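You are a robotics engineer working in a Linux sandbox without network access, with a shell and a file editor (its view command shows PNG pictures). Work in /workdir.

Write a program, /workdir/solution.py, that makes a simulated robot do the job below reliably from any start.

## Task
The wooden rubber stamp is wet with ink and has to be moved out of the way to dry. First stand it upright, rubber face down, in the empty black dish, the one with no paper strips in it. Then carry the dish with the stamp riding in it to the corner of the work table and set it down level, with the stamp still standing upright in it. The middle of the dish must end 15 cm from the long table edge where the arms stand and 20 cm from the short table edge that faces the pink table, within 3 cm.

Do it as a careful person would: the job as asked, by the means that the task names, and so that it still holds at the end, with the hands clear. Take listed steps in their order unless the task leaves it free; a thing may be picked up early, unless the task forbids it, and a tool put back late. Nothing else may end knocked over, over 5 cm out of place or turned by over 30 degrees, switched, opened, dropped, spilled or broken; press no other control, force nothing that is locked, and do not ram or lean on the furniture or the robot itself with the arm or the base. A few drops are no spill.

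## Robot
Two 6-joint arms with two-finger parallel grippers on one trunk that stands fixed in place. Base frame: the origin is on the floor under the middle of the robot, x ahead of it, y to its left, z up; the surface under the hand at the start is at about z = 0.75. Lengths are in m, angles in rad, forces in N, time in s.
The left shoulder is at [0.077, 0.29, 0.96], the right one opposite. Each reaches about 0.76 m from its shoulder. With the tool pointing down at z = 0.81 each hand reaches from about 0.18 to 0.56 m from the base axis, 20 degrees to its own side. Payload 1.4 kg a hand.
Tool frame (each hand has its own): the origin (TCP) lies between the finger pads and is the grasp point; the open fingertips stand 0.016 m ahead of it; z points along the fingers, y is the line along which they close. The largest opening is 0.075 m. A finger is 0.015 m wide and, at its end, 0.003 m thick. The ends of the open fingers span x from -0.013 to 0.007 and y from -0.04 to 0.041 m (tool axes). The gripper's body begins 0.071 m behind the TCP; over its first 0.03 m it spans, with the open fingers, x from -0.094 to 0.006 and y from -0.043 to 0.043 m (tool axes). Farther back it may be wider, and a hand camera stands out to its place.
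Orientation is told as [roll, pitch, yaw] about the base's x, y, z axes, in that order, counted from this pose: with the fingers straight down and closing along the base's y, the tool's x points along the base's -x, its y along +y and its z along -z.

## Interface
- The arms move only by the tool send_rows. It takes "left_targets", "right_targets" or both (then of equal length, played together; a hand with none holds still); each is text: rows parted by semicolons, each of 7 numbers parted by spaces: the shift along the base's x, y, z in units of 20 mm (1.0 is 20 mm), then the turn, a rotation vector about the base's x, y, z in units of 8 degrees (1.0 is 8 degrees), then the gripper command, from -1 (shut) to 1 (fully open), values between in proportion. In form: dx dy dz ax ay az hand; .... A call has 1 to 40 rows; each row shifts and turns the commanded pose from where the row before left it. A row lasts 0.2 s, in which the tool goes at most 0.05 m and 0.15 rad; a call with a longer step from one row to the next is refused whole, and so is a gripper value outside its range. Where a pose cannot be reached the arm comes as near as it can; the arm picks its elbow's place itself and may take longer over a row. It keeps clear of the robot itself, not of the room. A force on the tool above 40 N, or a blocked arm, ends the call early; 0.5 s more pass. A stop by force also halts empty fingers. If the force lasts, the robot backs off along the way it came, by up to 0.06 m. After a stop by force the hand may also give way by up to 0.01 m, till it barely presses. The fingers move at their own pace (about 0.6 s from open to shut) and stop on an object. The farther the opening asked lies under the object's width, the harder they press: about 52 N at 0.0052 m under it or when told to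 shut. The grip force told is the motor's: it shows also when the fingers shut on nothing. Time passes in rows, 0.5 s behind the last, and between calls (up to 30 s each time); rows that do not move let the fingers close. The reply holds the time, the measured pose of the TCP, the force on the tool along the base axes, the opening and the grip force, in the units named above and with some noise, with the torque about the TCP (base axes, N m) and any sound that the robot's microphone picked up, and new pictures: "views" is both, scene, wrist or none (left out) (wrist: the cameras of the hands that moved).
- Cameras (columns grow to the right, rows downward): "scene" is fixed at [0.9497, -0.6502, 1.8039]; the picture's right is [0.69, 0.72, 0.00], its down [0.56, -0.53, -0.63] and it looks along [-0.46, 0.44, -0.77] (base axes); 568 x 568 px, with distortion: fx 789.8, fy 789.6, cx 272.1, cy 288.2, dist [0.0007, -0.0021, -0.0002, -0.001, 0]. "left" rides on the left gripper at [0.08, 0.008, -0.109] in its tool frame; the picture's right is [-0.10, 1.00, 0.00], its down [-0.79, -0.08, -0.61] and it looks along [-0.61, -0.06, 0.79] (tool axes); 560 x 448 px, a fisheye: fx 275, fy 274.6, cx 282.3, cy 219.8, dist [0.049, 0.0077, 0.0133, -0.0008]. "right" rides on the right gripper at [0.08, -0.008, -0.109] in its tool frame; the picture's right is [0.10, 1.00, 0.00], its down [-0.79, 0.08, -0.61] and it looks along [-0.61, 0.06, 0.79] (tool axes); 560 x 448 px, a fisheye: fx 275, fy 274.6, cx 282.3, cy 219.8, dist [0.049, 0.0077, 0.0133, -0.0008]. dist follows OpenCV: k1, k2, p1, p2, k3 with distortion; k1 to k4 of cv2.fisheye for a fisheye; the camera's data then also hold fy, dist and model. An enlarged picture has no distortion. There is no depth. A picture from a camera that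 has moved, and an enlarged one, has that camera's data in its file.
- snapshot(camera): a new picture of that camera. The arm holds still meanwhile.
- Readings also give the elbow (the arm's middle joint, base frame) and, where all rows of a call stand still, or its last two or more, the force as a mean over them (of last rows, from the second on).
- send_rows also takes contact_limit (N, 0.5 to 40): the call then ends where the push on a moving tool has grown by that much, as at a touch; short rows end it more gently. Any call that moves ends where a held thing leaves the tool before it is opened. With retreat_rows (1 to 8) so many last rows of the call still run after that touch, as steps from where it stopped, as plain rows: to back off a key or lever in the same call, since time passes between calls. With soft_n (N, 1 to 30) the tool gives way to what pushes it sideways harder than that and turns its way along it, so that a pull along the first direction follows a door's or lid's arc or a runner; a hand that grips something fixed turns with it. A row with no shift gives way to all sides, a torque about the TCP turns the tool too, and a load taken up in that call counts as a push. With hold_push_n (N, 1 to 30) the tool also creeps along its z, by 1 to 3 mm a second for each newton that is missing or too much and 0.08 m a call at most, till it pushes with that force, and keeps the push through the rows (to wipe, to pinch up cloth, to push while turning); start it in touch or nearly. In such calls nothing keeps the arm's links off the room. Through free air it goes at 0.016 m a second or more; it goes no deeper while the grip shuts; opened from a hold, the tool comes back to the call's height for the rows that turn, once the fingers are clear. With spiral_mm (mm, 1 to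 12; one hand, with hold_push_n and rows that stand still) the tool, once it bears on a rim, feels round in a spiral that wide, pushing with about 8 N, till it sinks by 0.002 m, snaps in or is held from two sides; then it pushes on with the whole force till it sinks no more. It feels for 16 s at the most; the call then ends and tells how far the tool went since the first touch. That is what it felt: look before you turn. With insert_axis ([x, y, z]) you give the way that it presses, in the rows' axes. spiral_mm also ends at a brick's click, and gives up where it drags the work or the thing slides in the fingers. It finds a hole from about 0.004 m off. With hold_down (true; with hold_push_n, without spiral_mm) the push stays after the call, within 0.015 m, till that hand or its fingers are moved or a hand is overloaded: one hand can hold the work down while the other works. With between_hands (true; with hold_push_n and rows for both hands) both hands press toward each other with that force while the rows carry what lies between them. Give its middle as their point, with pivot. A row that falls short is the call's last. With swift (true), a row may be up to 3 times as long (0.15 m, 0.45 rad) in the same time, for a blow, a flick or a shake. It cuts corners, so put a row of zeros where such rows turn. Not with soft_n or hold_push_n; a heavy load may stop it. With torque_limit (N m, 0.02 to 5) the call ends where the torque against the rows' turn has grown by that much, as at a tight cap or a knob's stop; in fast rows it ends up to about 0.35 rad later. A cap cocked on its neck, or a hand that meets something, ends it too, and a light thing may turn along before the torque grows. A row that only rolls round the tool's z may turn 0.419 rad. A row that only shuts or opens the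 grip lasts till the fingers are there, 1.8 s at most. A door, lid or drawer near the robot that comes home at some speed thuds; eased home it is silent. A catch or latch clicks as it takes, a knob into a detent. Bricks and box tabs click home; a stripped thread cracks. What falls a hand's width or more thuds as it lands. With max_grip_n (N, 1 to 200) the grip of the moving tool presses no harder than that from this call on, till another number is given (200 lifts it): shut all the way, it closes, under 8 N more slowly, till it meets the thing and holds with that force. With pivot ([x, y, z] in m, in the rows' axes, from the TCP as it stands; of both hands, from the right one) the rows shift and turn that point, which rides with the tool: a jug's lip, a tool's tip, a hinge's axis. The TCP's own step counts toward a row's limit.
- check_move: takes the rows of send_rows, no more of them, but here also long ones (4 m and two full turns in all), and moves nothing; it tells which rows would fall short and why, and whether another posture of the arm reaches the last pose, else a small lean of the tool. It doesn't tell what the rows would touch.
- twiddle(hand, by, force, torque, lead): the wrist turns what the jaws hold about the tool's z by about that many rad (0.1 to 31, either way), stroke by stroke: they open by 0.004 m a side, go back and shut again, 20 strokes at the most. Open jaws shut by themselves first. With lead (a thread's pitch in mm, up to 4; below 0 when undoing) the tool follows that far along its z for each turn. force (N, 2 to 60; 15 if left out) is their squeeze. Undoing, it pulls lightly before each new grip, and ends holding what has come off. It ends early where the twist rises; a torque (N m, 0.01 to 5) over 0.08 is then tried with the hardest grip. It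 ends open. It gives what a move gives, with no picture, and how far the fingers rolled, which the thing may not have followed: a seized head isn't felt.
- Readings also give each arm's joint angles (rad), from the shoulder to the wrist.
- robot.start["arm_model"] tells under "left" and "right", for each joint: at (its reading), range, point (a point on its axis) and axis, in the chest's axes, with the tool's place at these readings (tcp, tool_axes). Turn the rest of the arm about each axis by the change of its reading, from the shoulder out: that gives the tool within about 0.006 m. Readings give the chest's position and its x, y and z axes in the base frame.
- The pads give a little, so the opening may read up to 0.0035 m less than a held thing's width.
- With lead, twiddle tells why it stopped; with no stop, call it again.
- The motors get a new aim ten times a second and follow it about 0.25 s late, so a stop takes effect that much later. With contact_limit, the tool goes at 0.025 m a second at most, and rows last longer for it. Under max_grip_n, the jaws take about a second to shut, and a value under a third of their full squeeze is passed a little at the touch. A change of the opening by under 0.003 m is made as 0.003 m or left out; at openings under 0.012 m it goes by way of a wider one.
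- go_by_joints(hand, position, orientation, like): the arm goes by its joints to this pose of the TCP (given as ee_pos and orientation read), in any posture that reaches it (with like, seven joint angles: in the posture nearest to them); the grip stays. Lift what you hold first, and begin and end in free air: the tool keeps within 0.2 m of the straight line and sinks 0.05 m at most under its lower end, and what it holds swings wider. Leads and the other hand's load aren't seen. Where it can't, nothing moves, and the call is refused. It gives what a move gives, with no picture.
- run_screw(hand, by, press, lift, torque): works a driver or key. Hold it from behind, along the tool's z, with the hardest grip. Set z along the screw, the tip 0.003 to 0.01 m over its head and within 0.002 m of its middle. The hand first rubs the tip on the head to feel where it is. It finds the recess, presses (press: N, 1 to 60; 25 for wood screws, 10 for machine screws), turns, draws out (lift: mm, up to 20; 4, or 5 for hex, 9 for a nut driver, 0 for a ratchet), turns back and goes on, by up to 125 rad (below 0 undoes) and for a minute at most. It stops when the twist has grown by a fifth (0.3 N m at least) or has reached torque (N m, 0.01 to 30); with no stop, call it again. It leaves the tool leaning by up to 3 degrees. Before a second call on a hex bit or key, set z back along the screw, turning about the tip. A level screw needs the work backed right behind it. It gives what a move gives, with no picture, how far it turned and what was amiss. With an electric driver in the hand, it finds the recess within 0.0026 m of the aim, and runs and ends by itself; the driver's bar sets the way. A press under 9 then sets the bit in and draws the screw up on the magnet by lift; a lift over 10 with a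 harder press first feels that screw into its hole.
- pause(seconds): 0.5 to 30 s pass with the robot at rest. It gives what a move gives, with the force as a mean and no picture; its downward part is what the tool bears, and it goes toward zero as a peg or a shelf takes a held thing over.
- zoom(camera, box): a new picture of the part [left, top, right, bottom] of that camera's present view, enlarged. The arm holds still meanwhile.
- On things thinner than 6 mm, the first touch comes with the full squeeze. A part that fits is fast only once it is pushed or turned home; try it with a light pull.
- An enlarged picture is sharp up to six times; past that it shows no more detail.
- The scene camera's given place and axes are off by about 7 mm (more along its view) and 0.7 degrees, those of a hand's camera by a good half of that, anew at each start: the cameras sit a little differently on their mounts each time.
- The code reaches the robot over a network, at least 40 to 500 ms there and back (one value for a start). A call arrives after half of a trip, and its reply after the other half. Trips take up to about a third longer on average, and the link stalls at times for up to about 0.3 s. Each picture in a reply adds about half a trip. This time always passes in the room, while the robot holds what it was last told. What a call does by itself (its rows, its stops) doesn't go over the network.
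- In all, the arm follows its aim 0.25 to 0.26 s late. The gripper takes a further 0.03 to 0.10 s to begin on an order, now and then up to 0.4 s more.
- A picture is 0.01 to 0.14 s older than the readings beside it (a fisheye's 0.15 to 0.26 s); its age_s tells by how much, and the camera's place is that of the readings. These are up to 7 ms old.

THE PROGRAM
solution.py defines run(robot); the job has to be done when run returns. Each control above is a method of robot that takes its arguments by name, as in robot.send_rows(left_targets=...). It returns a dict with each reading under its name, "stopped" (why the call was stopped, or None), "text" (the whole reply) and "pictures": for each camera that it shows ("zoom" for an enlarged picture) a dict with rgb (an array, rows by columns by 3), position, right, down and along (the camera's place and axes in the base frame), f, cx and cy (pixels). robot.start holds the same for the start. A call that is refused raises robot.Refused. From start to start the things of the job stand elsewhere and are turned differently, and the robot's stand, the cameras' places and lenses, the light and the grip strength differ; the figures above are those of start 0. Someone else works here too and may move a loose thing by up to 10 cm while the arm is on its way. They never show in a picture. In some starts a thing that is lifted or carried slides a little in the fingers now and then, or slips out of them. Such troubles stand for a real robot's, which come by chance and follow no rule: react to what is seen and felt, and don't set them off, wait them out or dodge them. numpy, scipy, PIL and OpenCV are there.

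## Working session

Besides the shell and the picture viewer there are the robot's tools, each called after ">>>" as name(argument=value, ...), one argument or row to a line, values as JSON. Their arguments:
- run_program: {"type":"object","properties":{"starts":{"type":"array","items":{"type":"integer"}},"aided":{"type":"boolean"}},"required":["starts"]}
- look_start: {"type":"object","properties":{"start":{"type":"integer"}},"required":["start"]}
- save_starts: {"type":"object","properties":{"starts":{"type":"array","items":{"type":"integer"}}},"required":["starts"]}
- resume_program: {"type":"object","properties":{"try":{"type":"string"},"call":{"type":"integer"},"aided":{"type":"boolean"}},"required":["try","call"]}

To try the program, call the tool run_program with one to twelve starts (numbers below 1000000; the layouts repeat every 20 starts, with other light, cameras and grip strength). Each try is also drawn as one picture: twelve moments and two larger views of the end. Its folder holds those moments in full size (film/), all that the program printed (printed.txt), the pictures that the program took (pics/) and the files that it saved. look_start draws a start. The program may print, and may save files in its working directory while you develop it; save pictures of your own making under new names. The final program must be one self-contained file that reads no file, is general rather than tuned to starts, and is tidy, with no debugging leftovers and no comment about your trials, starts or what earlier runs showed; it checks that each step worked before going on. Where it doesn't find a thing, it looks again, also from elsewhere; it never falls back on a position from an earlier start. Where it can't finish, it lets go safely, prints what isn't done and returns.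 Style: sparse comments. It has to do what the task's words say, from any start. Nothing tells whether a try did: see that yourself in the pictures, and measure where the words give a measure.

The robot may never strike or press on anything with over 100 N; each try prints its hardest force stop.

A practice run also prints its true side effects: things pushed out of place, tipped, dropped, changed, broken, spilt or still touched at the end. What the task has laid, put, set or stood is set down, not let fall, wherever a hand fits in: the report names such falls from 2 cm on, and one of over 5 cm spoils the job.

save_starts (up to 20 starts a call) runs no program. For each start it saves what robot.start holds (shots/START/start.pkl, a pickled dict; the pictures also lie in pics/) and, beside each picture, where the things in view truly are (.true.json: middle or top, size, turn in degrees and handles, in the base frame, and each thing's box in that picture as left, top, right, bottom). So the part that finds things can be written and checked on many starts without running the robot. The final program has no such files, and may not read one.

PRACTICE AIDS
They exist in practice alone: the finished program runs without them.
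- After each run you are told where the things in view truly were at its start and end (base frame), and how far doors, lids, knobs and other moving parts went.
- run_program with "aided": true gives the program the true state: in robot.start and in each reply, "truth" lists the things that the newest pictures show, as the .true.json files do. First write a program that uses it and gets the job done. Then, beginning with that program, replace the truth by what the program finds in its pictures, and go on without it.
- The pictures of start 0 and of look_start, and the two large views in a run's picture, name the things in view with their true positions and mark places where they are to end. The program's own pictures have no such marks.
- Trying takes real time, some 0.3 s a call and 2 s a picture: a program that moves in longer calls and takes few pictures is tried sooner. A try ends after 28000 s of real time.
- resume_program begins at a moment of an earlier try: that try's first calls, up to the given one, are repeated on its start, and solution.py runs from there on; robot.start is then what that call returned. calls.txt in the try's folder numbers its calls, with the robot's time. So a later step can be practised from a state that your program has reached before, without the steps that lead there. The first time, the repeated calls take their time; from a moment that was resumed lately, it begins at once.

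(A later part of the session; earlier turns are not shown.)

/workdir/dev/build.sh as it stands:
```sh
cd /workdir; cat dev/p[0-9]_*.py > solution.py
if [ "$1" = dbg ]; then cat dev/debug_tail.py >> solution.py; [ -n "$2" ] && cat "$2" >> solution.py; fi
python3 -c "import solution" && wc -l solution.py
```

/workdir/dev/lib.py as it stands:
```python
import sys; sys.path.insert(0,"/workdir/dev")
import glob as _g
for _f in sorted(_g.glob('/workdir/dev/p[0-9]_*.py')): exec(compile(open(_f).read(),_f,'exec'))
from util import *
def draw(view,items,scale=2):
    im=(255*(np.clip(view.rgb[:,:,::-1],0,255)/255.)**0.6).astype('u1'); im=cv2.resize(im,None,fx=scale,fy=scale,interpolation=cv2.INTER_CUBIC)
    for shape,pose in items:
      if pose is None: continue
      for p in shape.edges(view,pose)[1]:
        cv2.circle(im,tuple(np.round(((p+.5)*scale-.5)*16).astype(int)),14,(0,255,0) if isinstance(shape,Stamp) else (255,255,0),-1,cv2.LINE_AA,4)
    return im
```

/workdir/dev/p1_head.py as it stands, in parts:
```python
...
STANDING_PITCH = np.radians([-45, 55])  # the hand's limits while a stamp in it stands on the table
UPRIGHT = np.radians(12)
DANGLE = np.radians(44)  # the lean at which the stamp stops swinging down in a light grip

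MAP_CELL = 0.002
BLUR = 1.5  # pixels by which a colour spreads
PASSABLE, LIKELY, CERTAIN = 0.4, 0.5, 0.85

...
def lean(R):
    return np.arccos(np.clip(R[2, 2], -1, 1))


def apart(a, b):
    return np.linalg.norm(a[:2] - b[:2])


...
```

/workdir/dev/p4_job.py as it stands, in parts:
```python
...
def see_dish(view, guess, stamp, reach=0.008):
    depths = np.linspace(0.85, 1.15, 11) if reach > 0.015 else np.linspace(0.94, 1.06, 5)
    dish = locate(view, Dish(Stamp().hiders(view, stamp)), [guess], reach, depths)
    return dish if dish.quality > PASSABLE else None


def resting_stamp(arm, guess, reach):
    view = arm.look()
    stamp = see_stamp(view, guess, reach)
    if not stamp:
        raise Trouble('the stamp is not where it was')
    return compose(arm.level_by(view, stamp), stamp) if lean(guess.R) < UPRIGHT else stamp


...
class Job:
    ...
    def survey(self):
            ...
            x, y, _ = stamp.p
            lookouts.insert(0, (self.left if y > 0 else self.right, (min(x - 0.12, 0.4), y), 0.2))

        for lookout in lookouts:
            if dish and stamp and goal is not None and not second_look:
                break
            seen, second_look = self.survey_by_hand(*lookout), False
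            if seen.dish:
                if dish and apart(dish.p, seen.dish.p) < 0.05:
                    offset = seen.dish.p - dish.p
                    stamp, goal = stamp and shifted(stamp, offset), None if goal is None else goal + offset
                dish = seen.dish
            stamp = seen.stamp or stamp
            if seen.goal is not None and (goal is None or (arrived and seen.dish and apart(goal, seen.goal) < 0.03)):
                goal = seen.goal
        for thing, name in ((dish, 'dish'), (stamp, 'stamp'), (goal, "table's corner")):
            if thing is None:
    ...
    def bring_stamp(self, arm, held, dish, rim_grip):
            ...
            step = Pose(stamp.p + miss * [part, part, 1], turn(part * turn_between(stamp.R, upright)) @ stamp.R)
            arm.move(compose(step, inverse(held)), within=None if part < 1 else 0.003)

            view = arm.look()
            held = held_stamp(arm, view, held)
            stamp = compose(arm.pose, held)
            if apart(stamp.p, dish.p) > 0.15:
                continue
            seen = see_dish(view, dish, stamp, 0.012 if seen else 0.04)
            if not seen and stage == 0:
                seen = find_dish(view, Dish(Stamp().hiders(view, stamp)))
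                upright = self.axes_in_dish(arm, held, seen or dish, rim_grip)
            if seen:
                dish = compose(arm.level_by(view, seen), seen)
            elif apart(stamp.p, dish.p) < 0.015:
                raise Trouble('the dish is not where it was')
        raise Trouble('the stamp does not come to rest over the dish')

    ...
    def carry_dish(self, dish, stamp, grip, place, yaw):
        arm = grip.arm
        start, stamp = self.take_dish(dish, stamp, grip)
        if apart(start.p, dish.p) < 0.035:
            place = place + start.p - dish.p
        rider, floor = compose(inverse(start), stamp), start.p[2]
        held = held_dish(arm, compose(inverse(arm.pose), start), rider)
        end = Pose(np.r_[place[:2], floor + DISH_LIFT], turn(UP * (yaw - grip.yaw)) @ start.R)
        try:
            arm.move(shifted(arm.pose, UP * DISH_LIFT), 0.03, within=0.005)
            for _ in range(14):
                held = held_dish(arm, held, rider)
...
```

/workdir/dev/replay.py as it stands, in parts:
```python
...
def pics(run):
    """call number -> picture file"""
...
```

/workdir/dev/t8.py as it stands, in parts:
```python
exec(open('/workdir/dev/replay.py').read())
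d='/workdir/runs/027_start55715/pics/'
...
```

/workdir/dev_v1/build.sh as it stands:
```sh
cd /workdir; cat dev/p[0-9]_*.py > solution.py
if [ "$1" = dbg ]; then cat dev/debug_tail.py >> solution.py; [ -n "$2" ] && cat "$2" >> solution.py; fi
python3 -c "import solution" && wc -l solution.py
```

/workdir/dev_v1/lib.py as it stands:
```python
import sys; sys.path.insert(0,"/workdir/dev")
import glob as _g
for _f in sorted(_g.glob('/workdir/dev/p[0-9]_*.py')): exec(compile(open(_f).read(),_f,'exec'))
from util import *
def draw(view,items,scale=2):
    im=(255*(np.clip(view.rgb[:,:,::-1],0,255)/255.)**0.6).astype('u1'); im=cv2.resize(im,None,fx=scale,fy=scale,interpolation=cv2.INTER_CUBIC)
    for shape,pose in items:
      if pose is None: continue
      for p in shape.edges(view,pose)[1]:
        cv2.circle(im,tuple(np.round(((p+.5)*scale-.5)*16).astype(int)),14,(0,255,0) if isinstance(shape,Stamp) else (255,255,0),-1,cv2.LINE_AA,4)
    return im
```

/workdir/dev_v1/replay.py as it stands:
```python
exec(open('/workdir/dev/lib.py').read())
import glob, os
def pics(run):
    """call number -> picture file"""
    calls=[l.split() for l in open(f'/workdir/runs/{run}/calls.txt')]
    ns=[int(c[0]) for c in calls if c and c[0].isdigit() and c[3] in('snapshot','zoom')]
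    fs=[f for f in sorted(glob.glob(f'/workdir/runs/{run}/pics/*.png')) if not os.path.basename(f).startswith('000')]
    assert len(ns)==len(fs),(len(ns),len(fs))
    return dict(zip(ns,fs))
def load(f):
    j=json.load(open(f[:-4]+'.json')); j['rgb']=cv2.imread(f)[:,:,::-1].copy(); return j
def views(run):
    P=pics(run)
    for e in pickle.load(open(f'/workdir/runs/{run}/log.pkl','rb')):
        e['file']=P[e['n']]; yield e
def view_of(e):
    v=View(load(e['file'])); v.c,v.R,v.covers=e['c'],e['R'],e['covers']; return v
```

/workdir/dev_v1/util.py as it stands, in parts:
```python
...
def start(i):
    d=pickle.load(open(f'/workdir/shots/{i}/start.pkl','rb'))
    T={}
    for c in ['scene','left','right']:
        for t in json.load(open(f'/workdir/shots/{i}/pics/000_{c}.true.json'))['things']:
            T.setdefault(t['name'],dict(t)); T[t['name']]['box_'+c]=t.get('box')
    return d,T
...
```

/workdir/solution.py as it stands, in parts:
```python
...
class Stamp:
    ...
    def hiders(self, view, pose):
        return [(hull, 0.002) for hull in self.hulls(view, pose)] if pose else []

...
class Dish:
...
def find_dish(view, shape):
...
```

```bash
cd /workdir && python3 - <<'E'
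def rep(a,b):
    global s
    assert s.count(a)==1,(s.count(a),a)
    s=s.replace(a,b)
p='dev/p4_job.py'; s=open(p).read()
rep("""def resting_stamp(arm, guess, reach):
""","""def if_flat(dish):
    \"\"\"Seen from low down, a dish's wall can pass for a tilted rim.\"\"\"
    return dish if dish and lean(dish.R) < FLAT else None


def resting_stamp(arm, guess, reach):
""")
rep("seen = see_dish(view, dish, stamp, 0.012 if seen else 0.04)","seen = if_flat(see_dish(view, dish, stamp, 0.012 if seen else 0.04))")
rep("                seen = find_dish(view, Dish(Stamp().hiders(view, stamp)))","                seen = if_flat(find_dish(view, Dish(Stamp().hiders(view, stamp))))")
rep("if apart(start.p, dish.p) < 0.035:","if apart(start.p, dish.p) < SCENE_ERROR:")
rep("if dish and apart(dish.p, seen.dish.p) < 0.05:","if dish and apart(dish.p, seen.dish.p) < SCENE_ERROR:")
open(p,'w').write(s)
p='dev/p1_head.py'; s=open(p).read()
rep("UPRIGHT = np.radians(12)\n","UPRIGHT, FLAT = np.radians(12), np.radians(8)\n")
rep("MAP_CELL = 0.002\n","MAP_CELL = 0.002\nSCENE_ERROR = 0.05  # how far the scene camera and a hand's camera may disagree\n")
open(p,'w').write(s)
E
sh dev/build.sh && diff dev/final_v2.py solution.py; awk 'length>120' solution.py
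```

```text
1273 solution.py
34c34
< UPRIGHT = np.radians(12)
---
> UPRIGHT, FLAT = np.radians(12), np.radians(8)
37a38
> SCENE_ERROR = 0.05  # how far the scene camera and a hand's camera may disagree
846a848,852
> def if_flat(dish):
>     """Seen from low down, a dish's wall can pass for a tilted rim."""
>     return dish if dish and lean(dish.R) < FLAT else None
> 
> 
967c973
<                 if dish and apart(dish.p, seen.dish.p) < 0.05:
---
>                 if dish and apart(dish.p, seen.dish.p) < SCENE_ERROR:
1093c1099
<             seen = see_dish(view, dish, stamp, 0.012 if seen else 0.04)
---
>             seen = if_flat(see_dish(view, dish, stamp, 0.012 if seen else 0.04))
1095c1101
<                 seen = find_dish(view, Dish(Stamp().hiders(view, stamp)))
---
>                 seen = if_flat(find_dish(view, Dish(Stamp().hiders(view, stamp))))
1157c1163
<         if apart(start.p, dish.p) < 0.035:
---
>         if apart(start.p, dish.p) < SCENE_ERROR:
```

>>> run_program(
  starts=[70100,71121,72142,73163,74184,75205,76226,77247,78268,79289,80310,81331],
)

```text
start 70100: the program ran to its end; ended at 132 s after 92 calls; force stops 0; side effects: none; picture: runs/029_start70100/film.png
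truly, at the start (base frame, m): rubber stamp middle [0.394, 0.181, 0.789], turned -153.0 degrees; empty dish middle [0.481, -0.045, 0.765], turned -94.0 degrees; work table corner by the pink table top [0.43, -0.25, 0.75], turned -90.0 degrees; metal sheet middle [0.729, 0.012, 0.751], turned -93.0 degrees
truly, at the end (base frame, m): rubber stamp middle [0.45, -0.247, 0.794], turned -172.0 degrees; empty dish middle [0.452, -0.241, 0.765], turned -114.0 degrees; work table corner by the pink table top [0.43, -0.25, 0.75], turned -90.0 degrees
Done: the stamp stands in the dish, and the dish at the corner.

start 71121: the program ran to its end; ended at 110 s after 85 calls; force stops 0; side effects: none; picture: runs/029_start71121/film.png
truly, at the start (base frame, m): rubber stamp middle [0.523, 0.149, 0.789], turned -69.0 degrees; empty dish middle [0.529, -0.001, 0.765], turned 174.0 degrees; work table corner by the pink table top [0.53, -0.2, 0.75], turned -90.0 degrees
truly, at the end (base frame, m): rubber stamp middle [0.547, -0.193, 0.794], turned -157.0 degrees; empty dish middle [0.547, -0.19, 0.765], turned 152.0 degrees; work table corner by the pink table top [0.53, -0.2, 0.75], turned -90.0 degrees
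Done: the stamp stands in the dish, and the dish at the corner.

start 72142: the program ran to its end; ended at 140 s after 92 calls; force stops 0; side effects: none; picture: runs/029_start72142/film.png
truly, at the start (base frame, m): rubber stamp middle [0.487, 0.137, 0.789], turned 169.0 degrees; empty dish middle [0.376, 0.053, 0.765], turned -97.0 degrees; work table corner by the pink table top [0.43, -0.2, 0.75], turned -90.0 degrees
truly, at the end (base frame, m): rubber stamp middle [0.438, -0.198, 0.794], turned -172.0 degrees; empty dish middle [0.441, -0.204, 0.765], turned -125.0 degrees; work table corner by the pink table top [0.43, -0.2, 0.75], turned -90.0 degrees
truly, parts that move: spray button slides from 0 (shut) to 4 (open) mm: -0 at the start, -0 to -0 on the way, -0 at the end
Done: the stamp stands in the dish, and the dish at the corner.

start 73163: the program ran to its end; ended at 190 s after 139 calls; force stops 0; side effects: none; picture: runs/029_start73163/film.png
truly, at the start (base frame, m): rubber stamp middle [0.554, 0.242, 0.789], turned 15.0 degrees; empty dish middle [0.563, 0.141, 0.765], turned 16.0 degrees; work table corner by the pink table top [0.53, -0.15, 0.75], turned -90.0 degrees
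truly, at the end (base frame, m): rubber stamp middle [0.559, -0.145, 0.794], turned -31.0 degrees; empty dish middle [0.557, -0.154, 0.765], turned 7.0 degrees; work table corner by the pink table top [0.53, -0.15, 0.75], turned -90.0 degrees
truly, parts that move: spray button slides from 0 (shut) to 4 (open) mm: -0 at the start, -0 to -0 on the way, -0 at the end
Done: the stamp stands in the dish, and the dish at the corner.

start 74184: the program ran to its end; ended at 158 s after 128 calls; force stops 0; side effects: none; picture: runs/029_start74184/film.png
truly, at the start (base frame, m): rubber stamp middle [0.538, 0.189, 0.789], turned 60.0 degrees; empty dish middle [0.53, 0.088, 0.765], turned 3.0 degrees; work table corner by the pink table top [0.48, -0.15, 0.75], turned -90.0 degrees
truly, at the end (base frame, m): rubber stamp middle [0.506, -0.14, 0.794], turned 5.0 degrees; empty dish middle [0.504, -0.148, 0.765], turned -16.0 degrees; work table corner by the pink table top [0.48, -0.15, 0.75], turned -90.0 degrees
truly, parts that move: spray button slides from 0 (shut) to 4 (open) mm: -0 at the start, -0 to -0 on the way, -0 at the end
Looking again: the right arm stopped in row 7 (right hand): the held thing left the tool; the commanded pose is now the measured one.
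Done: the stamp stands in the dish, and the dish at the corner.

start 75205: the program ran to its end; ended at 115 s after 100 calls; force stops 0; side effects: none; picture: runs/029_start75205/film.png
truly, at the start (base frame, m): rubber stamp middle [0.371, 0.182, 0.789], turned -59.0 degrees; empty dish middle [0.495, 0.046, 0.765], turned -7.0 degrees; work table corner by the pink table top [0.43, -0.25, 0.75], turned -90.0 degrees; metal sheet middle [0.729, 0.012, 0.751], turned -93.0 degrees
truly, at the end (base frame, m): rubber stamp middle [0.446, -0.243, 0.794], turned -160.0 degrees; empty dish middle [0.448, -0.25, 0.765], turned -39.0 degrees; work table corner by the pink table top [0.43, -0.25, 0.75], turned -90.0 degrees
truly, parts that move: spray button slides from 0 (shut) to 4 (open) mm: -0 at the start, -0 to -0 on the way, -0 at the end
Done: the stamp stands in the dish, and the dish at the corner.

start 76226: the program ran to its end; ended at 144 s after 113 calls; force stops 0; side effects: none; picture: runs/029_start76226/film.png
truly, at the start (base frame, m): rubber stamp middle [0.504, 0.276, 0.789], turned 101.0 degrees; empty dish middle [0.522, 0.039, 0.765], turned -48.0 degrees; work table corner by the pink table top [0.53, -0.2, 0.75], turned -90.0 degrees
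truly, at the end (base frame, m): rubber stamp middle [0.556, -0.198, 0.794], turned 11.0 degrees; empty dish middle [0.555, -0.195, 0.765], turned -87.0 degrees; work table corner by the pink table top [0.53, -0.2, 0.75], turned -90.0 degrees
truly, parts that move: spray button slides from 0 (shut) to 4 (open) mm: -0 at the start, -0 to -0 on the way, -0 at the end
Done: the stamp stands in the dish, and the dish at the corner.

start 77247: the program ran to its end; ended at 224 s after 152 calls; force stops 0; side effects: none; picture: runs/029_start77247/film.png
truly, at the start (base frame, m): rubber stamp middle [0.525, 0.187, 0.789], turned -2.0 degrees; empty dish middle [0.41, 0.073, 0.765], turned 172.0 degrees; work table corner by the pink table top [0.48, -0.15, 0.75], turned -90.0 degrees
truly, at the end (base frame, m): rubber stamp middle [0.488, -0.143, 0.794], turned 25.0 degrees; empty dish middle [0.497, -0.149, 0.765], turned 162.0 degrees; work table corner by the pink table top [0.48, -0.15, 0.75], turned -90.0 degrees
truly, parts that move: spray button slides from 0 (shut) to 4 (open) mm: -0 at the start, -0 to -0 on the way, -0 at the end
Looking again: the right arm stopped in row 3 (right hand): the held thing left the tool; the commanded pose is now the measured one.
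Looking again: the right arm stopped in row 7 (right hand): the held thing left the tool; the commanded pose is now the measured one.
Done: the stamp stands in the dish, and the dish at the corner.

start 78268: the program ran to its end; ended at 199 s after 130 calls; force stops 0; side effects: none; picture: runs/029_start78268/film.png
truly, at the start (base frame, m): rubber stamp middle [0.429, 0.18, 0.789], turned 22.0 degrees; empty dish middle [0.367, 0.027, 0.765], turned 119.0 degrees; work table corner by the pink table top [0.43, -0.2, 0.75], turned -90.0 degrees; record card middle [0.698, 0.664, 0.751], turned -88.0 degrees
truly, at the end (base frame, m): rubber stamp middle [0.451, -0.19, 0.794], turned 21.0 degrees; empty dish middle [0.453, -0.196, 0.765], turned 95.0 degrees; work table corner by the pink table top [0.43, -0.2, 0.75], turned -90.0 degrees
Done: the stamp stands in the dish, and the dish at the corner.

start 79289: the program ran to its end; ended at 431 s after 301 calls; force stops 0; side effects: none; picture: runs/029_start79289/film.png
truly, at the start (base frame, m): rubber stamp middle [0.505, 0.261, 0.789], turned -55.0 degrees; empty dish middle [0.554, 0.076, 0.765], turned -131.0 degrees; work table corner by the pink table top [0.48, -0.2, 0.75], turned -90.0 degrees
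truly, at the end (base frame, m): rubber stamp middle [0.5, -0.213, 0.794], turned -148.0 degrees; empty dish middle [0.498, -0.201, 0.765], turned -177.0 degrees; work table corner by the pink table top [0.48, -0.2, 0.75], turned -90.0 degrees
truly, parts that move: spray button slides from 0 (shut) to 4 (open) mm: -0 at the start, -0 to -0 on the way, -0 at the end
Looking again: the right arm stopped in row 4 (right hand): the held thing left the tool; the commanded pose is now the measured one.
Looking again: the right arm stopped in row 5 (right hand): the held thing left the tool; the commanded pose is now the measured one.
Looking again: the right arm stopped in row 5 (right hand): the held thing left the tool; the commanded pose is now the measured one.
Looking again: the dish is sliding out of the fingers.
Looking again: the right arm stopped in row 7 (right hand): the held thing left the tool; the commanded pose is now the measured one.
Looking again: the right arm stopped in row 5 (right hand): the held thing left the tool; the commanded pose is now the measured one.
Done: the stamp stands in the dish, and the dish at the corner.

start 80310: the program ran to its end; ended at 142 s after 104 calls; force stops 0; side effects: none; picture: runs/029_start80310/film.png
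truly, at the start (base frame, m): rubber stamp middle [0.486, 0.101, 0.789], turned 18.0 degrees; empty dish middle [0.544, 0.003, 0.765], turned 86.0 degrees; work table corner by the pink table top [0.48, -0.2, 0.75], turned -90.0 degrees
truly, at the end (base frame, m): rubber stamp middle [0.492, -0.2, 0.794], turned 4.0 degrees; empty dish middle [0.495, -0.195, 0.765], turned 62.0 degrees; work table corner by the pink table top [0.48, -0.2, 0.75], turned -90.0 degrees
Done: the stamp stands in the dish, and the dish at the corner.

start 81331: the program ran to its end; ended at 123 s after 92 calls; force stops 0; side effects: none; picture: runs/029_start81331/film.png
truly, at the start (base frame, m): rubber stamp middle [0.432, 0.248, 0.789], turned -90.0 degrees; empty dish middle [0.513, 0.143, 0.765], turned 85.0 degrees; work table corner by the pink table top [0.48, -0.15, 0.75], turned -90.0 degrees
truly, at the end (base frame, m): rubber stamp middle [0.504, -0.154, 0.794], turned 152.0 degrees; empty dish middle [0.499, -0.16, 0.765], turned 33.0 degrees; work table corner by the pink table top [0.48, -0.15, 0.75], turned -90.0 degrees
Done: the stamp stands in the dish, and the dish at the corner.
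```

>>> run_program(
  starts=[82352,83373,84394,85415,86436,87457,88478,89499,90515,91532,92558,93579],
)

```text
start 82352: the program ran to its end; ended at 129 s after 97 calls; force stops 0; side effects: none; picture: runs/030_start82352/film.png
truly, at the start (base frame, m): rubber stamp middle [0.549, 0.357, 0.789], turned -150.0 degrees; empty dish middle [0.515, 0.071, 0.765], turned -165.0 degrees; work table corner by the pink table top [0.48, -0.15, 0.75], turned -90.0 degrees
truly, at the end (base frame, m): rubber stamp middle [0.489, -0.14, 0.794], turned -158.0 degrees; empty dish middle [0.491, -0.144, 0.765], turned -167.0 degrees; work table corner by the pink table top [0.48, -0.15, 0.75], turned -90.0 degrees
truly, parts that move: spray button slides from 0 (shut) to 4 (open) mm: -0 at the start, -0 to -0 on the way, -0 at the end
Done: the stamp stands in the dish, and the dish at the corner.

start 83373: the program ran to its end; ended at 150 s after 90 calls; force stops 0; side effects: none; picture: runs/030_start83373/film.png
truly, at the start (base frame, m): rubber stamp middle [0.431, 0.273, 0.789], turned 26.0 degrees; empty dish middle [0.514, 0.113, 0.765], turned -23.0 degrees; work table corner by the pink table top [0.48, -0.2, 0.75], turned -90.0 degrees
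truly, at the end (base frame, m): rubber stamp middle [0.507, -0.199, 0.794], turned -2.0 degrees; empty dish middle [0.507, -0.193, 0.765], turned -69.0 degrees; work table corner by the pink table top [0.48, -0.2, 0.75], turned -90.0 degrees
Done: the stamp stands in the dish, and the dish at the corner.

start 84394: the program ran to its end; ended at 139 s after 92 calls; force stops 0; side effects: none; picture: runs/030_start84394/film.png
truly, at the start (base frame, m): rubber stamp middle [0.506, 0.322, 0.789], turned 54.0 degrees; empty dish middle [0.496, 0.044, 0.765], turned 72.0 degrees; work table corner by the pink table top [0.43, -0.15, 0.75], turned -90.0 degrees
truly, at the end (base frame, m): rubber stamp middle [0.453, -0.134, 0.794], turned 21.0 degrees; empty dish middle [0.456, -0.141, 0.765], turned 69.0 degrees; work table corner by the pink table top [0.43, -0.15, 0.75], turned -90.0 degrees
truly, parts that move: spray button slides from 0 (shut) to 4 (open) mm: -0 at the start, -0 to -0 on the way, -0 at the end
Done: the stamp stands in the dish, and the dish at the corner.

start 85415: the program ran to its end; ended at 132 s after 95 calls; force stops 0; side effects: none; picture: runs/030_start85415/film.png
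truly, at the start (base frame, m): rubber stamp middle [0.407, 0.204, 0.789], turned 166.0 degrees; empty dish middle [0.478, 0.011, 0.765], turned 176.0 degrees; work table corner by the pink table top [0.43, -0.2, 0.75], turned -90.0 degrees; metal sheet middle [0.729, 0.062, 0.751], turned -93.0 degrees
truly, at the end (base frame, m): rubber stamp middle [0.445, -0.203, 0.794], turned 174.0 degrees; empty dish middle [0.443, -0.194, 0.765], turned 150.0 degrees; work table corner by the pink table top [0.43, -0.2, 0.75], turned -90.0 degrees
Done: the stamp stands in the dish, and the dish at the corner.

start 86436: the program ran to its end; ended at 155 s after 101 calls; force stops 0; side effects: none; picture: runs/030_start86436/film.png
truly, at the start (base frame, m): rubber stamp middle [0.46, 0.339, 0.789], turned 28.0 degrees; empty dish middle [0.562, 0.112, 0.765], turned 106.0 degrees; work table corner by the pink table top [0.48, -0.15, 0.75], turned -90.0 degrees
truly, at the end (base frame, m): rubber stamp middle [0.498, -0.159, 0.794], turned -33.0 degrees; empty dish middle [0.502, -0.156, 0.765], turned 91.0 degrees; work table corner by the pink table top [0.48, -0.15, 0.75], turned -90.0 degrees
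truly, parts that move: spray button slides from 0 (shut) to 4 (open) mm: -0 at the start, -0 to -0 on the way, -0 at the end
Done: the stamp stands in the dish, and the dish at the corner.

start 87457: the program ran to its end; ended at 114 s after 93 calls; force stops 0; side effects: none; picture: runs/030_start87457/film.png
truly, at the start (base frame, m): rubber stamp middle [0.493, 0.198, 0.789], turned -165.0 degrees; empty dish middle [0.446, 0.006, 0.765], turned 63.0 degrees; work table corner by the pink table top [0.43, -0.25, 0.75], turned -90.0 degrees
truly, at the end (base frame, m): rubber stamp middle [0.443, -0.233, 0.794], turned 168.0 degrees; empty dish middle [0.443, -0.237, 0.765], turned 28.0 degrees; work table corner by the pink table top [0.43, -0.25, 0.75], turned -90.0 degrees
truly, parts that move: spray button slides from 0 (shut) to 4 (open) mm: -0 at the start, -0 to -0 on the way, -0 at the end
Done: the stamp stands in the dish, and the dish at the corner.

start 88478: the program ran to its end; ended at 138 s after 101 calls; force stops 0; side effects: none; picture: runs/030_start88478/film.png
truly, at the start (base frame, m): rubber stamp middle [0.516, 0.392, 0.789], turned -122.0 degrees; empty dish middle [0.38, 0.095, 0.765], turned 47.0 degrees; work table corner by the pink table top [0.43, -0.15, 0.75], turned -90.0 degrees
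truly, at the end (base frame, m): rubber stamp middle [0.445, -0.136, 0.794], turned -138.0 degrees; empty dish middle [0.445, -0.133, 0.765], turned 39.0 degrees; work table corner by the pink table top [0.43, -0.15, 0.75], turned -90.0 degrees
truly, parts that move: spray button slides from 0 (shut) to 4 (open) mm: -0 at the start, -0 to -0 on the way, -0 at the end
Done: the stamp stands in the dish, and the dish at the corner.

start 89499: the program ran to its end; ended at 173 s after 132 calls; force stops 0; side effects: none; picture: runs/030_start89499/film.png
truly, at the start (base frame, m): rubber stamp middle [0.577, 0.227, 0.789], turned -169.0 degrees; empty dish middle [0.449, 0.11, 0.765], turned -81.0 degrees; work table corner by the pink table top [0.48, -0.2, 0.75], turned -90.0 degrees
truly, at the end (base frame, m): rubber stamp middle [0.494, -0.22, 0.794], turned 158.0 degrees; empty dish middle [0.497, -0.21, 0.765], turned -138.0 degrees; work table corner by the pink table top [0.48, -0.2, 0.75], turned -90.0 degrees
truly, parts that move: spray button slides from 0 (shut) to 4 (open) mm: -0 at the start, -0 to -0 on the way, -0 at the end
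Looking again: the right arm stopped in row 6 (right hand): the held thing left the tool; the commanded pose is now the measured one.
Done: the stamp stands in the dish, and the dish at the corner.

start 90515: the program ran to its end; ended at 117 s after 86 calls; force stops 0; side effects: none; picture: runs/030_start90515/film.png
truly, at the start (base frame, m): rubber stamp middle [0.407, 0.204, 0.789], turned 166.0 degrees; empty dish middle [0.478, 0.011, 0.765], turned 176.0 degrees; work table corner by the pink table top [0.43, -0.2, 0.75], turned -90.0 degrees
truly, at the end (base frame, m): rubber stamp middle [0.446, -0.197, 0.794], turned 175.0 degrees; empty dish middle [0.446, -0.191, 0.765], turned 152.0 degrees; work table corner by the pink table top [0.43, -0.2, 0.75], turned -90.0 degrees
Done: the stamp stands in the dish, and the dish at the corner.

start 91532: the program ran to its end; ended at 127 s after 101 calls; force stops 0; side effects: none; picture: runs/030_start91532/film.png
truly, at the start (base frame, m): rubber stamp middle [0.549, 0.357, 0.789], turned -150.0 degrees; empty dish middle [0.515, 0.071, 0.765], turned -165.0 degrees; work table corner by the pink table top [0.48, -0.15, 0.75], turned -90.0 degrees
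truly, at the end (base frame, m): rubber stamp middle [0.491, -0.136, 0.794], turned -155.0 degrees; empty dish middle [0.495, -0.141, 0.765], turned -166.0 degrees; work table corner by the pink table top [0.48, -0.15, 0.75], turned -90.0 degrees
truly, parts that move: spray button slides from 0 (shut) to 4 (open) mm: -0 at the start, -0 to -0 on the way, -0 at the end
Done: the stamp stands in the dish, and the dish at the corner.

start 92558: the program ran to its end; ended at 171 s after 128 calls; force stops 0; side effects: none; picture: runs/030_start92558/film.png
truly, at the start (base frame, m): rubber stamp middle [0.516, 0.392, 0.789], turned -122.0 degrees; empty dish middle [0.38, 0.095, 0.765], turned 47.0 degrees; work table corner by the pink table top [0.43, -0.15, 0.75], turned -90.0 degrees
truly, at the end (base frame, m): rubber stamp middle [0.438, -0.148, 0.794], turned -125.0 degrees; empty dish middle [0.443, -0.15, 0.765], turned 54.0 degrees; work table corner by the pink table top [0.43, -0.15, 0.75], turned -90.0 degrees
truly, parts that move: spray button slides from 0 (shut) to 4 (open) mm: -0 at the start, -0 to -0 on the way, -0 at the end
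Looking again: the right arm stopped in row 5 (right hand): the held thing left the tool; the commanded pose is now the measured one.
Done: the stamp stands in the dish, and the dish at the corner.

start 93579: the program ran to its end; ended at 132 s after 106 calls; force stops 0; side effects: none; picture: runs/030_start93579/film.png
truly, at the start (base frame, m): rubber stamp middle [0.577, 0.227, 0.789], turned -169.0 degrees; empty dish middle [0.449, 0.11, 0.765], turned -81.0 degrees; work table corner by the pink table top [0.48, -0.2, 0.75], turned -90.0 degrees
truly, at the end (base frame, m): rubber stamp middle [0.497, -0.191, 0.794], turned -172.0 degrees; empty dish middle [0.5, -0.195, 0.765], turned -107.0 degrees; work table corner by the pink table top [0.48, -0.2, 0.75], turned -90.0 degrees
truly, parts that move: spray button slides from 0 (shut) to 4 (open) mm: -0 at the start, -0 to -0 on the way, -0 at the end
Done: the stamp stands in the dish, and the dish at the corner.
```

View /workdir/runs/029_start79289/film.png

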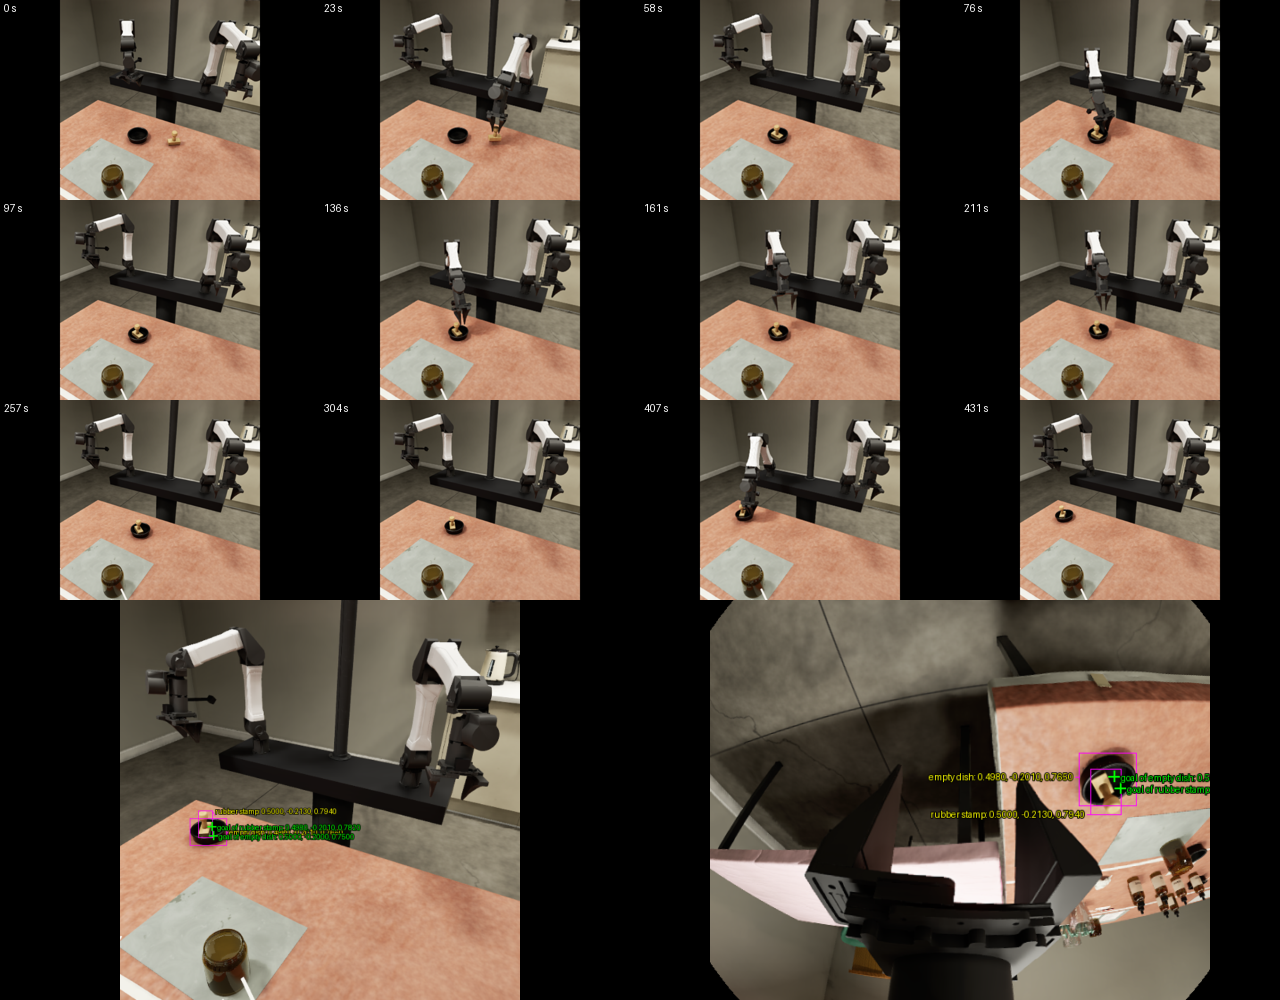

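```bash
cd /workdir && cp solution.py dev/final_v3.py && awk '{printf "%s:%s:%s ", $1,$2,substr($4,1,4)}' runs/029_start79289/calls.txt | cut -c600-; echo; for f in runs/0{13,21,22,23,28}*/debug.txt; do grep -B3 -H 'left the tool' $f | grep -E '#[0-9]+ [0-9]' | grep -B1 'left the tool' | cut -c1-200; done | grep -v '^--' | head -70
```

```text
58.7:zoom 49:64.2:send 50:65.7:send 51:65.8:snap 52:68.3:send 53:70.5:send 54:71.5:send 55:71.7:snap 56:73.5:send 57:74.5:send 58:74.7:snap 59:76.3:send 60:77.4:send 61:77.5:snap 62:79.5:send 63:79.6:snap 64:81.4:send 65:83.0:send 66:85.1:send 67:86.7:paus 68:88.3:send 69:90.8:send 70:91.8:send 71:96.7:send 72:96.8:snap 73:97.2:zoom 74:102.6:send 75:104.8:send 76:105.0:snap 77:108.1:send 78:110.4:send 79:111.4:send 80:112.5:send 81:113.5:send 82:114.5:send 83:114.6:snap 84:116.2:send 85:117.5:send 86:118.5:send 87:119.6:send 88:119.7:snap 89:121.7:send 90:122.7:send 91:122.9:snap 92:124.9:send 93:125.0:snap 94:126.8:send 95:128.4:send 96:130.0:send 97:130.2:snap 98:132.2:send 99:133.8:paus 100:135.5:send 101:137.5:send 102:138.6:send 103:143.2:send 104:143.3:snap 105:143.7:zoom 106:147.8:send 107:149.2:send 108:149.3:snap 109:153.0:send 110:158.7:send 111:161.0:send 112:161.1:snap 113:164.3:send 114:166.6:send 115:167.6:send 116:168.7:send 117:169.7:send 118:170.8:send 119:170.9:snap 120:172.7:send 121:174.0:send 122:175.0:send 123:176.0:send 124:177.1:send 125:177.2:snap 126:178.9:send 127:179.9:send 128:181.0:send 129:182.0:send 130:183.0:send 131:183.2:snap 132:185.2:send 133:185.3:snap 134:187.1:send 135:188.9:send 136:190.5:paus 137:192.2:send 138:194.6:send 139:199.4:send 140:199.6:snap 141:199.9:zoom 142:205.4:send 143:208.1:send 144:208.2:snap 145:211.4:send 146:213.4:send 147:214.4:send 148:214.6:snap 149:216.4:send 150:217.4:send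 151:218.5:send 152:218.6:snap 153:220.5:send 154:221.6:send 155:222.6:send 156:223.6:send 157:224.7:send 158:224.8:snap 159:226.0:send 160:227.1:send 161:228.1:send 162:229.1:send 163:230.2:send 164:230.3:snap 165:232.3:send 166:232.5:snap 167:234.5:send 168:236.0:send 169:236.1:snap 170:237.7:send 171:239.0:send 172:240.0:send 173:241.0:send 174:242.1:send 175:243.1:send 176:244.1:send 177:245.3:send 178:246.3:send 179:247.3:send 180:248.6:send 181:250.2:send 182:252.4:send 183:257.3:send 184:257.4:snap 185:257.8:zoom 186:264.4:send 187:266.6:send 188:266.8:snap 189:270.0:send 190:272.3:send 191:273.3:send 192:274.3:send 193:275.4:send 194:276.6:send 195:276.7:snap 196:278.4:send 197:279.6:send 198:280.6:send 199:280.8:snap 200:282.4:send 201:283.5:send 202:283.6:snap 203:285.6:send 204:285.8:snap 205:287.5:send 206:289.2:send 207:290.6:send 208:290.7:snap 209:293.3:send 210:294.9:paus 211:296.5:send 212:298.8:send 213:303.4:send 214:303.6:snap 215:304.0:zoom 216:308.3:send 217:309.8:send 218:309.9:snap 219:313.8:send 220:319.4:send 221:322.1:send 222:322.2:snap 223:325.5:send 224:327.7:send 225:328.8:send 226:329.8:send 227:330.9:send 228:332.1:send 229:332.2:snap 230:333.9:send 231:335.2:send 232:336.2:send 233:337.2:send 234:338.3:send 235:338.4:snap 236:340.3:send 237:341.3:send 238:342.3:send 239:343.4:send 240:344.4:send 241:344.5:snap 242:346.6:send 243:346.7:snap 244:348.5:send 245:350.1:send 246:351.5:send 247:351.6:snap 248:354.2:send 249:354.3:snap 250:356.5:send 251:358.1:paus 252:359.8:send 253:362.0:send 254:365.8:send 255:365.9:snap 256:366.4:zoom 257:371.2:send 258:373.9:send 259:374.0:snap 260:377.2:send 261:379.3:send 262:379.4:snap 263:381.3:send 264:382.3:send 265:383.3:send 266:384.4:send 267:385.4:send 268:385.6:snap 269:387.3:send 270:388.5:send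 271:388.7:snap 272:390.7:send 273:390.9:snap 274:392.6:send 275:394.3:send 276:395.3:send 277:395.4:snap 278:398.0:send 279:398.1:snap 280:400.5:send 281:400.6:snap 282:402.2:send 283:403.4:send 284:404.6:send 285:405.6:send 286:406.6:send 287:407.6:send 288:408.7:send 289:409.7:send 290:410.8:send 291:412.8:send 292:415.1:send 293:417.3:send 294:418.3:send 295:421.5:send 296:421.7:snap 297:422.1:zoom 298:425.3:send 299:428.0:send 300:428.1:snap 301:430.8:send 

runs/013_start103/debug.txt-      #74 89.4 l d[-24.1 -76.2  -1.9] a[-0.3 -0.9  1.1] -> [524.1  15.4 814. ] F[-4.6, 3.9, -1.5] w0.0056  
runs/013_start103/debug.txt:      #76 92.0 l d[-25.5 -67.5 -12.6] a[0.3 1.  1.2] -> [508.9 -50.8 814.1] F[1.7, -0.6, 0.1] w0.0 stopped in row 7 (left hand): the held thing left the tool; the commanded
runs/021_start123/debug.txt-      #70 120.5 l d[0. 0. 0.] a[0. 0. 0.] -> [565.9 187.6 850.5] F[-1.8, 1.9, -2.0] w0.0281  
runs/021_start123/debug.txt:      #72 123.0 l d[ 0.  0. 17.] a[0. 0. 0.] -> [566.6 186.4 872.7] F[7.2, -2.0, 1.9] w0.0035 stopped in row 3 (left hand): the held thing left the tool; the commanded pose
runs/021_start123/debug.txt-      #196 297.0 r d[2.7 3.  3.9] a[ 1.  -0.5  0.1] -> [536.1 -56.1 801.3] F[-1.1, -0.3, -5.2] w0.0057  
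runs/021_start123/debug.txt:      #198 300.0 r d[ 13.9 -82.7  -2.1] a[  2.7   2.8 -11.1] -> [ 559.7 -118.5  816.9] F[-0.7, -0.8, 0.5] w0.0 stopped in row 8 (right hand): the held thing left the tool; 
runs/021_start123/debug.txt-      #225 342.1 r d[9.5 4.9 7.5] a[ 1.2 -2.5  0.1] -> [ 525.6 -108.9  801.7] F[3.2, 1.2, -3.2] w0.0054  
runs/021_start123/debug.txt:      #227 344.5 r d[ 27.3 -78.7   2.4] a[ 1.1 -0.9 14.8] -> [ 553.  -168.7  812.2] F[-0.9, 0.9, -1.6] w0.0 stopped in row 7 (right hand): the held thing left the tool; the
runs/021_start131/debug.txt-      #32 48.0 l d[0. 0. 0.] a[0. 0. 0.] -> [350.  245.2 770.8] F[-0.1, -0.1, 2.4] w0.0289  
runs/021_start131/debug.txt:      #33 51.7 l d[ 0.   0.  50.1] a[0. 0. 0.] -> [343.4 246.9 813.6] F[-1.0, 0.5, -1.1] w0.0137 stopped in row 14 (left hand): the held thing left the tool; the commanded 
runs/021_start132/debug.txt-      #48 83.3 l d[0. 0. 0.] a[0. 0. 0.] -> [531.1 208.7 773.2] F[-4.6, 0.7, 1.2] w0.0286  
runs/021_start132/debug.txt:      #49 88.0 l d[ 0.   0.  50.6] a[0. 0. 0.] -> [527.8 209.6 813.1] F[-0.5, 0.6, 0.0] w0.0 stopped in row 14 (left hand): the held thing left the tool; the commanded pose
runs/021_start132/debug.txt-      #167 294.1 r d[0. 0. 0.] a[0. 0. 0.] -> [ 507.  -100.2  817.6] F[-2.1, 0.1, -1.4] w0.028  
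runs/021_start132/debug.txt:      #169 297.6 r d[ 0.   0.  36.3] a[0. 0. 0.] -> [524.8 -93.5 859. ] F[5.5, 1.9, 0.6] w0.0006 stopped in row 5 (right hand): the held thing left the tool; the commanded 
runs/021_start136/debug.txt-      #127 170.2 l d[ 4.3 -3.6  4.4] a[-1.1 -1.7 -0.3] -> [563.4 164.8 800.1] F[6.2, -1.3, -2.4] w0.0058  
runs/021_start136/debug.txt:      #129 172.9 l d[-66.9 -55.9   0.5] a[-1.4  1.  11.7] -> [510.  111.1 811.2] F[0.4, 1.0, -0.5] w0.0 stopped in row 8 (left hand): the held thing left the tool; the comm
runs/022_start158/debug.txt-      #78 99.6 r d[2.5 4.7 4.4] a[ 1.2 -1.   0.1] -> [399.4  52.6 802. ] F[3.5, 3.2, -3.6] w0.0053  
runs/022_start158/debug.txt:      #80 102.0 r d[ 15.6 -81.1   0.7] a[ 1.7  1.1 -6.6] -> [412.7  12.2 812.1] F[0.6, 0.3, 1.2] w0.0 stopped in row 6 (right hand): the held thing left the tool; the comma
runs/023_start131/debug.txt-      #70 102.0 l d[0. 0. 0.] a[0. 0. 0.] -> [438.  246.8 769.6] F[-0.8, 0.9, 0.9] w0.0289  
runs/023_start131/debug.txt:      #71 105.5 l d[ 6.6 18.4 48.5] a[0. 0. 0.] -> [439.6 262.7 806.9] F[-0.8, -0.2, 0.6] w0.0047 stopped in row 12 (left hand): the held thing left the tool; the commanded
runs/023_start131/debug.txt-      #175 242.5 l d[ 6.9 -3.4 17.8] a[-1.  -1.9  0.1] -> [481.  100.4 793.7] F[-0.4, 0.3, -4.2] w0.0059  
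runs/023_start131/debug.txt:      #176 244.4 l d[ 7.  -2.   6.9] a[-0.3 -1.8 -0.2] -> [492.4  96.7 805.5] F[-0.9, -0.4, 0.3] w0.0 stopped in row 3 (left hand): the held thing left the tool; the comman
runs/023_start162/debug.txt-      #189 274.9 r d[ 17.7 -85.3   3.5] a[  4.5   1.7 -11.5] -> [427.1 -69.2 806.2] F[3.2, 2.3, -2.5] w0.0043  
runs/023_start162/debug.txt:      #191 277.6 r d[ 15.5 -81.5  -3.6] a[  0.2   0.8 -11.3] -> [ 443.  -121.5  811.5] F[-0.7, 0.0, -0.4] w0.0003 stopped in row 6 (right hand): the held thing left the too
runs/023_start166/debug.txt-      #46 72.4 l d[0. 0. 0.] a[0. 0. 0.] -> [499.9 191.1 812.1] F[0.7, 0.3, -3.2] w0.0283  
runs/023_start166/debug.txt:      #48 75.1 l d[ 0.   0.  50.7] a[0. 0. 0.] -> [500.3 191.4 864.2] F[4.6, -0.1, -0.7] w0.0056 stopped in row 7 (left hand): the held thing left the tool; the commanded p
runs/028_start31421/debug.txt-      #75 98.0 r d[ 15.4 -74.   -1.6] a[  0.3   1.4 -12. ] -> [ 517.  -107.   806.9] F[4.1, 2.0, -3.8] w0.0046  
runs/028_start31421/debug.txt:      #77 100.1 r d[  8.2 -52.2  -4.6] a[-0.3 -0.2 -8.1] -> [ 527.7 -132.3  813.7] F[-0.9, 0.4, -0.1] w0.0 stopped in row 4 (right hand): the held thing left the tool; th
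runs/028_start55715/debug.txt-      #68 79.8 r d[6.6 6.7 9.6] a[ 1.8 -1.8 -0.1] -> [499.  -28.  801.4] F[1.8, 0.8, -4.1] w0.0052  
runs/028_start55715/debug.txt:      #70 82.3 r d[-16.7 -84.4   1. ] a[ 3.2  1.9 -8.6] -> [493.5 -92.1 817.2] F[-0.7, 0.6, 0.7] w0.0003 stopped in row 8 (right hand): the held thing left the tool; the 
runs/028_start55715/debug.txt-      #97 117.8 r d[ 9.1  7.  15.4] a[ 1.5 -2.1  0.1] -> [501.5 -70.1 799.4] F[3.2, 1.2, -4.4] w0.006  
runs/028_start55715/debug.txt:      #99 120.5 r d[-21.6 -88.4   2.4] a[  2.1   1.9 -16.5] -> [ 488.8 -151.6  817.1] F[1.3, -0.1, -1.4] w0.0 stopped in row 11 (right hand): the held thing left the tool
runs/028_start55715/debug.txt-      #126 160.1 r d[11.6  4.5 16.9] a[ 1.2 -2.9  0.1] -> [ 464.3 -162.9  800.5] F[-0.8, 0.4, -5.4] w0.006  
runs/028_start55715/debug.txt:      #128 162.4 r d[ -8.2 -79.3   0.5] a[ 1.4 -0.1  4.7] -> [ 467.8 -221.3  812.1] F[-0.3, 0.2, -0.3] w0.0 stopped in row 6 (right hand): the held thing left the tool; t
```

```bash
cd /workdir && cat > dev/t10.py <<'E'
exec(open('/workdir/dev/replay.py').read())
P=pics('029_start79289')
ns=[63,93,97,133,166,169,204,208,243,247,273,281]
T=[]
for n in ns:
    im=cv2.imread(P[n])[20:330,100:460]; im=(255*(im/255.)**0.6).astype('u1'); cv2.putText(im,str(n),(5,20),0,0.7,(0,255,0),2); T.append(im)
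cv2.imwrite('/workdir/pics/t10.png',np.vstack([np.hstack(T[i:i+4]) for i in (0,4,8)]))
E
python3 dev/t10.py
```

```text
(no output)
```

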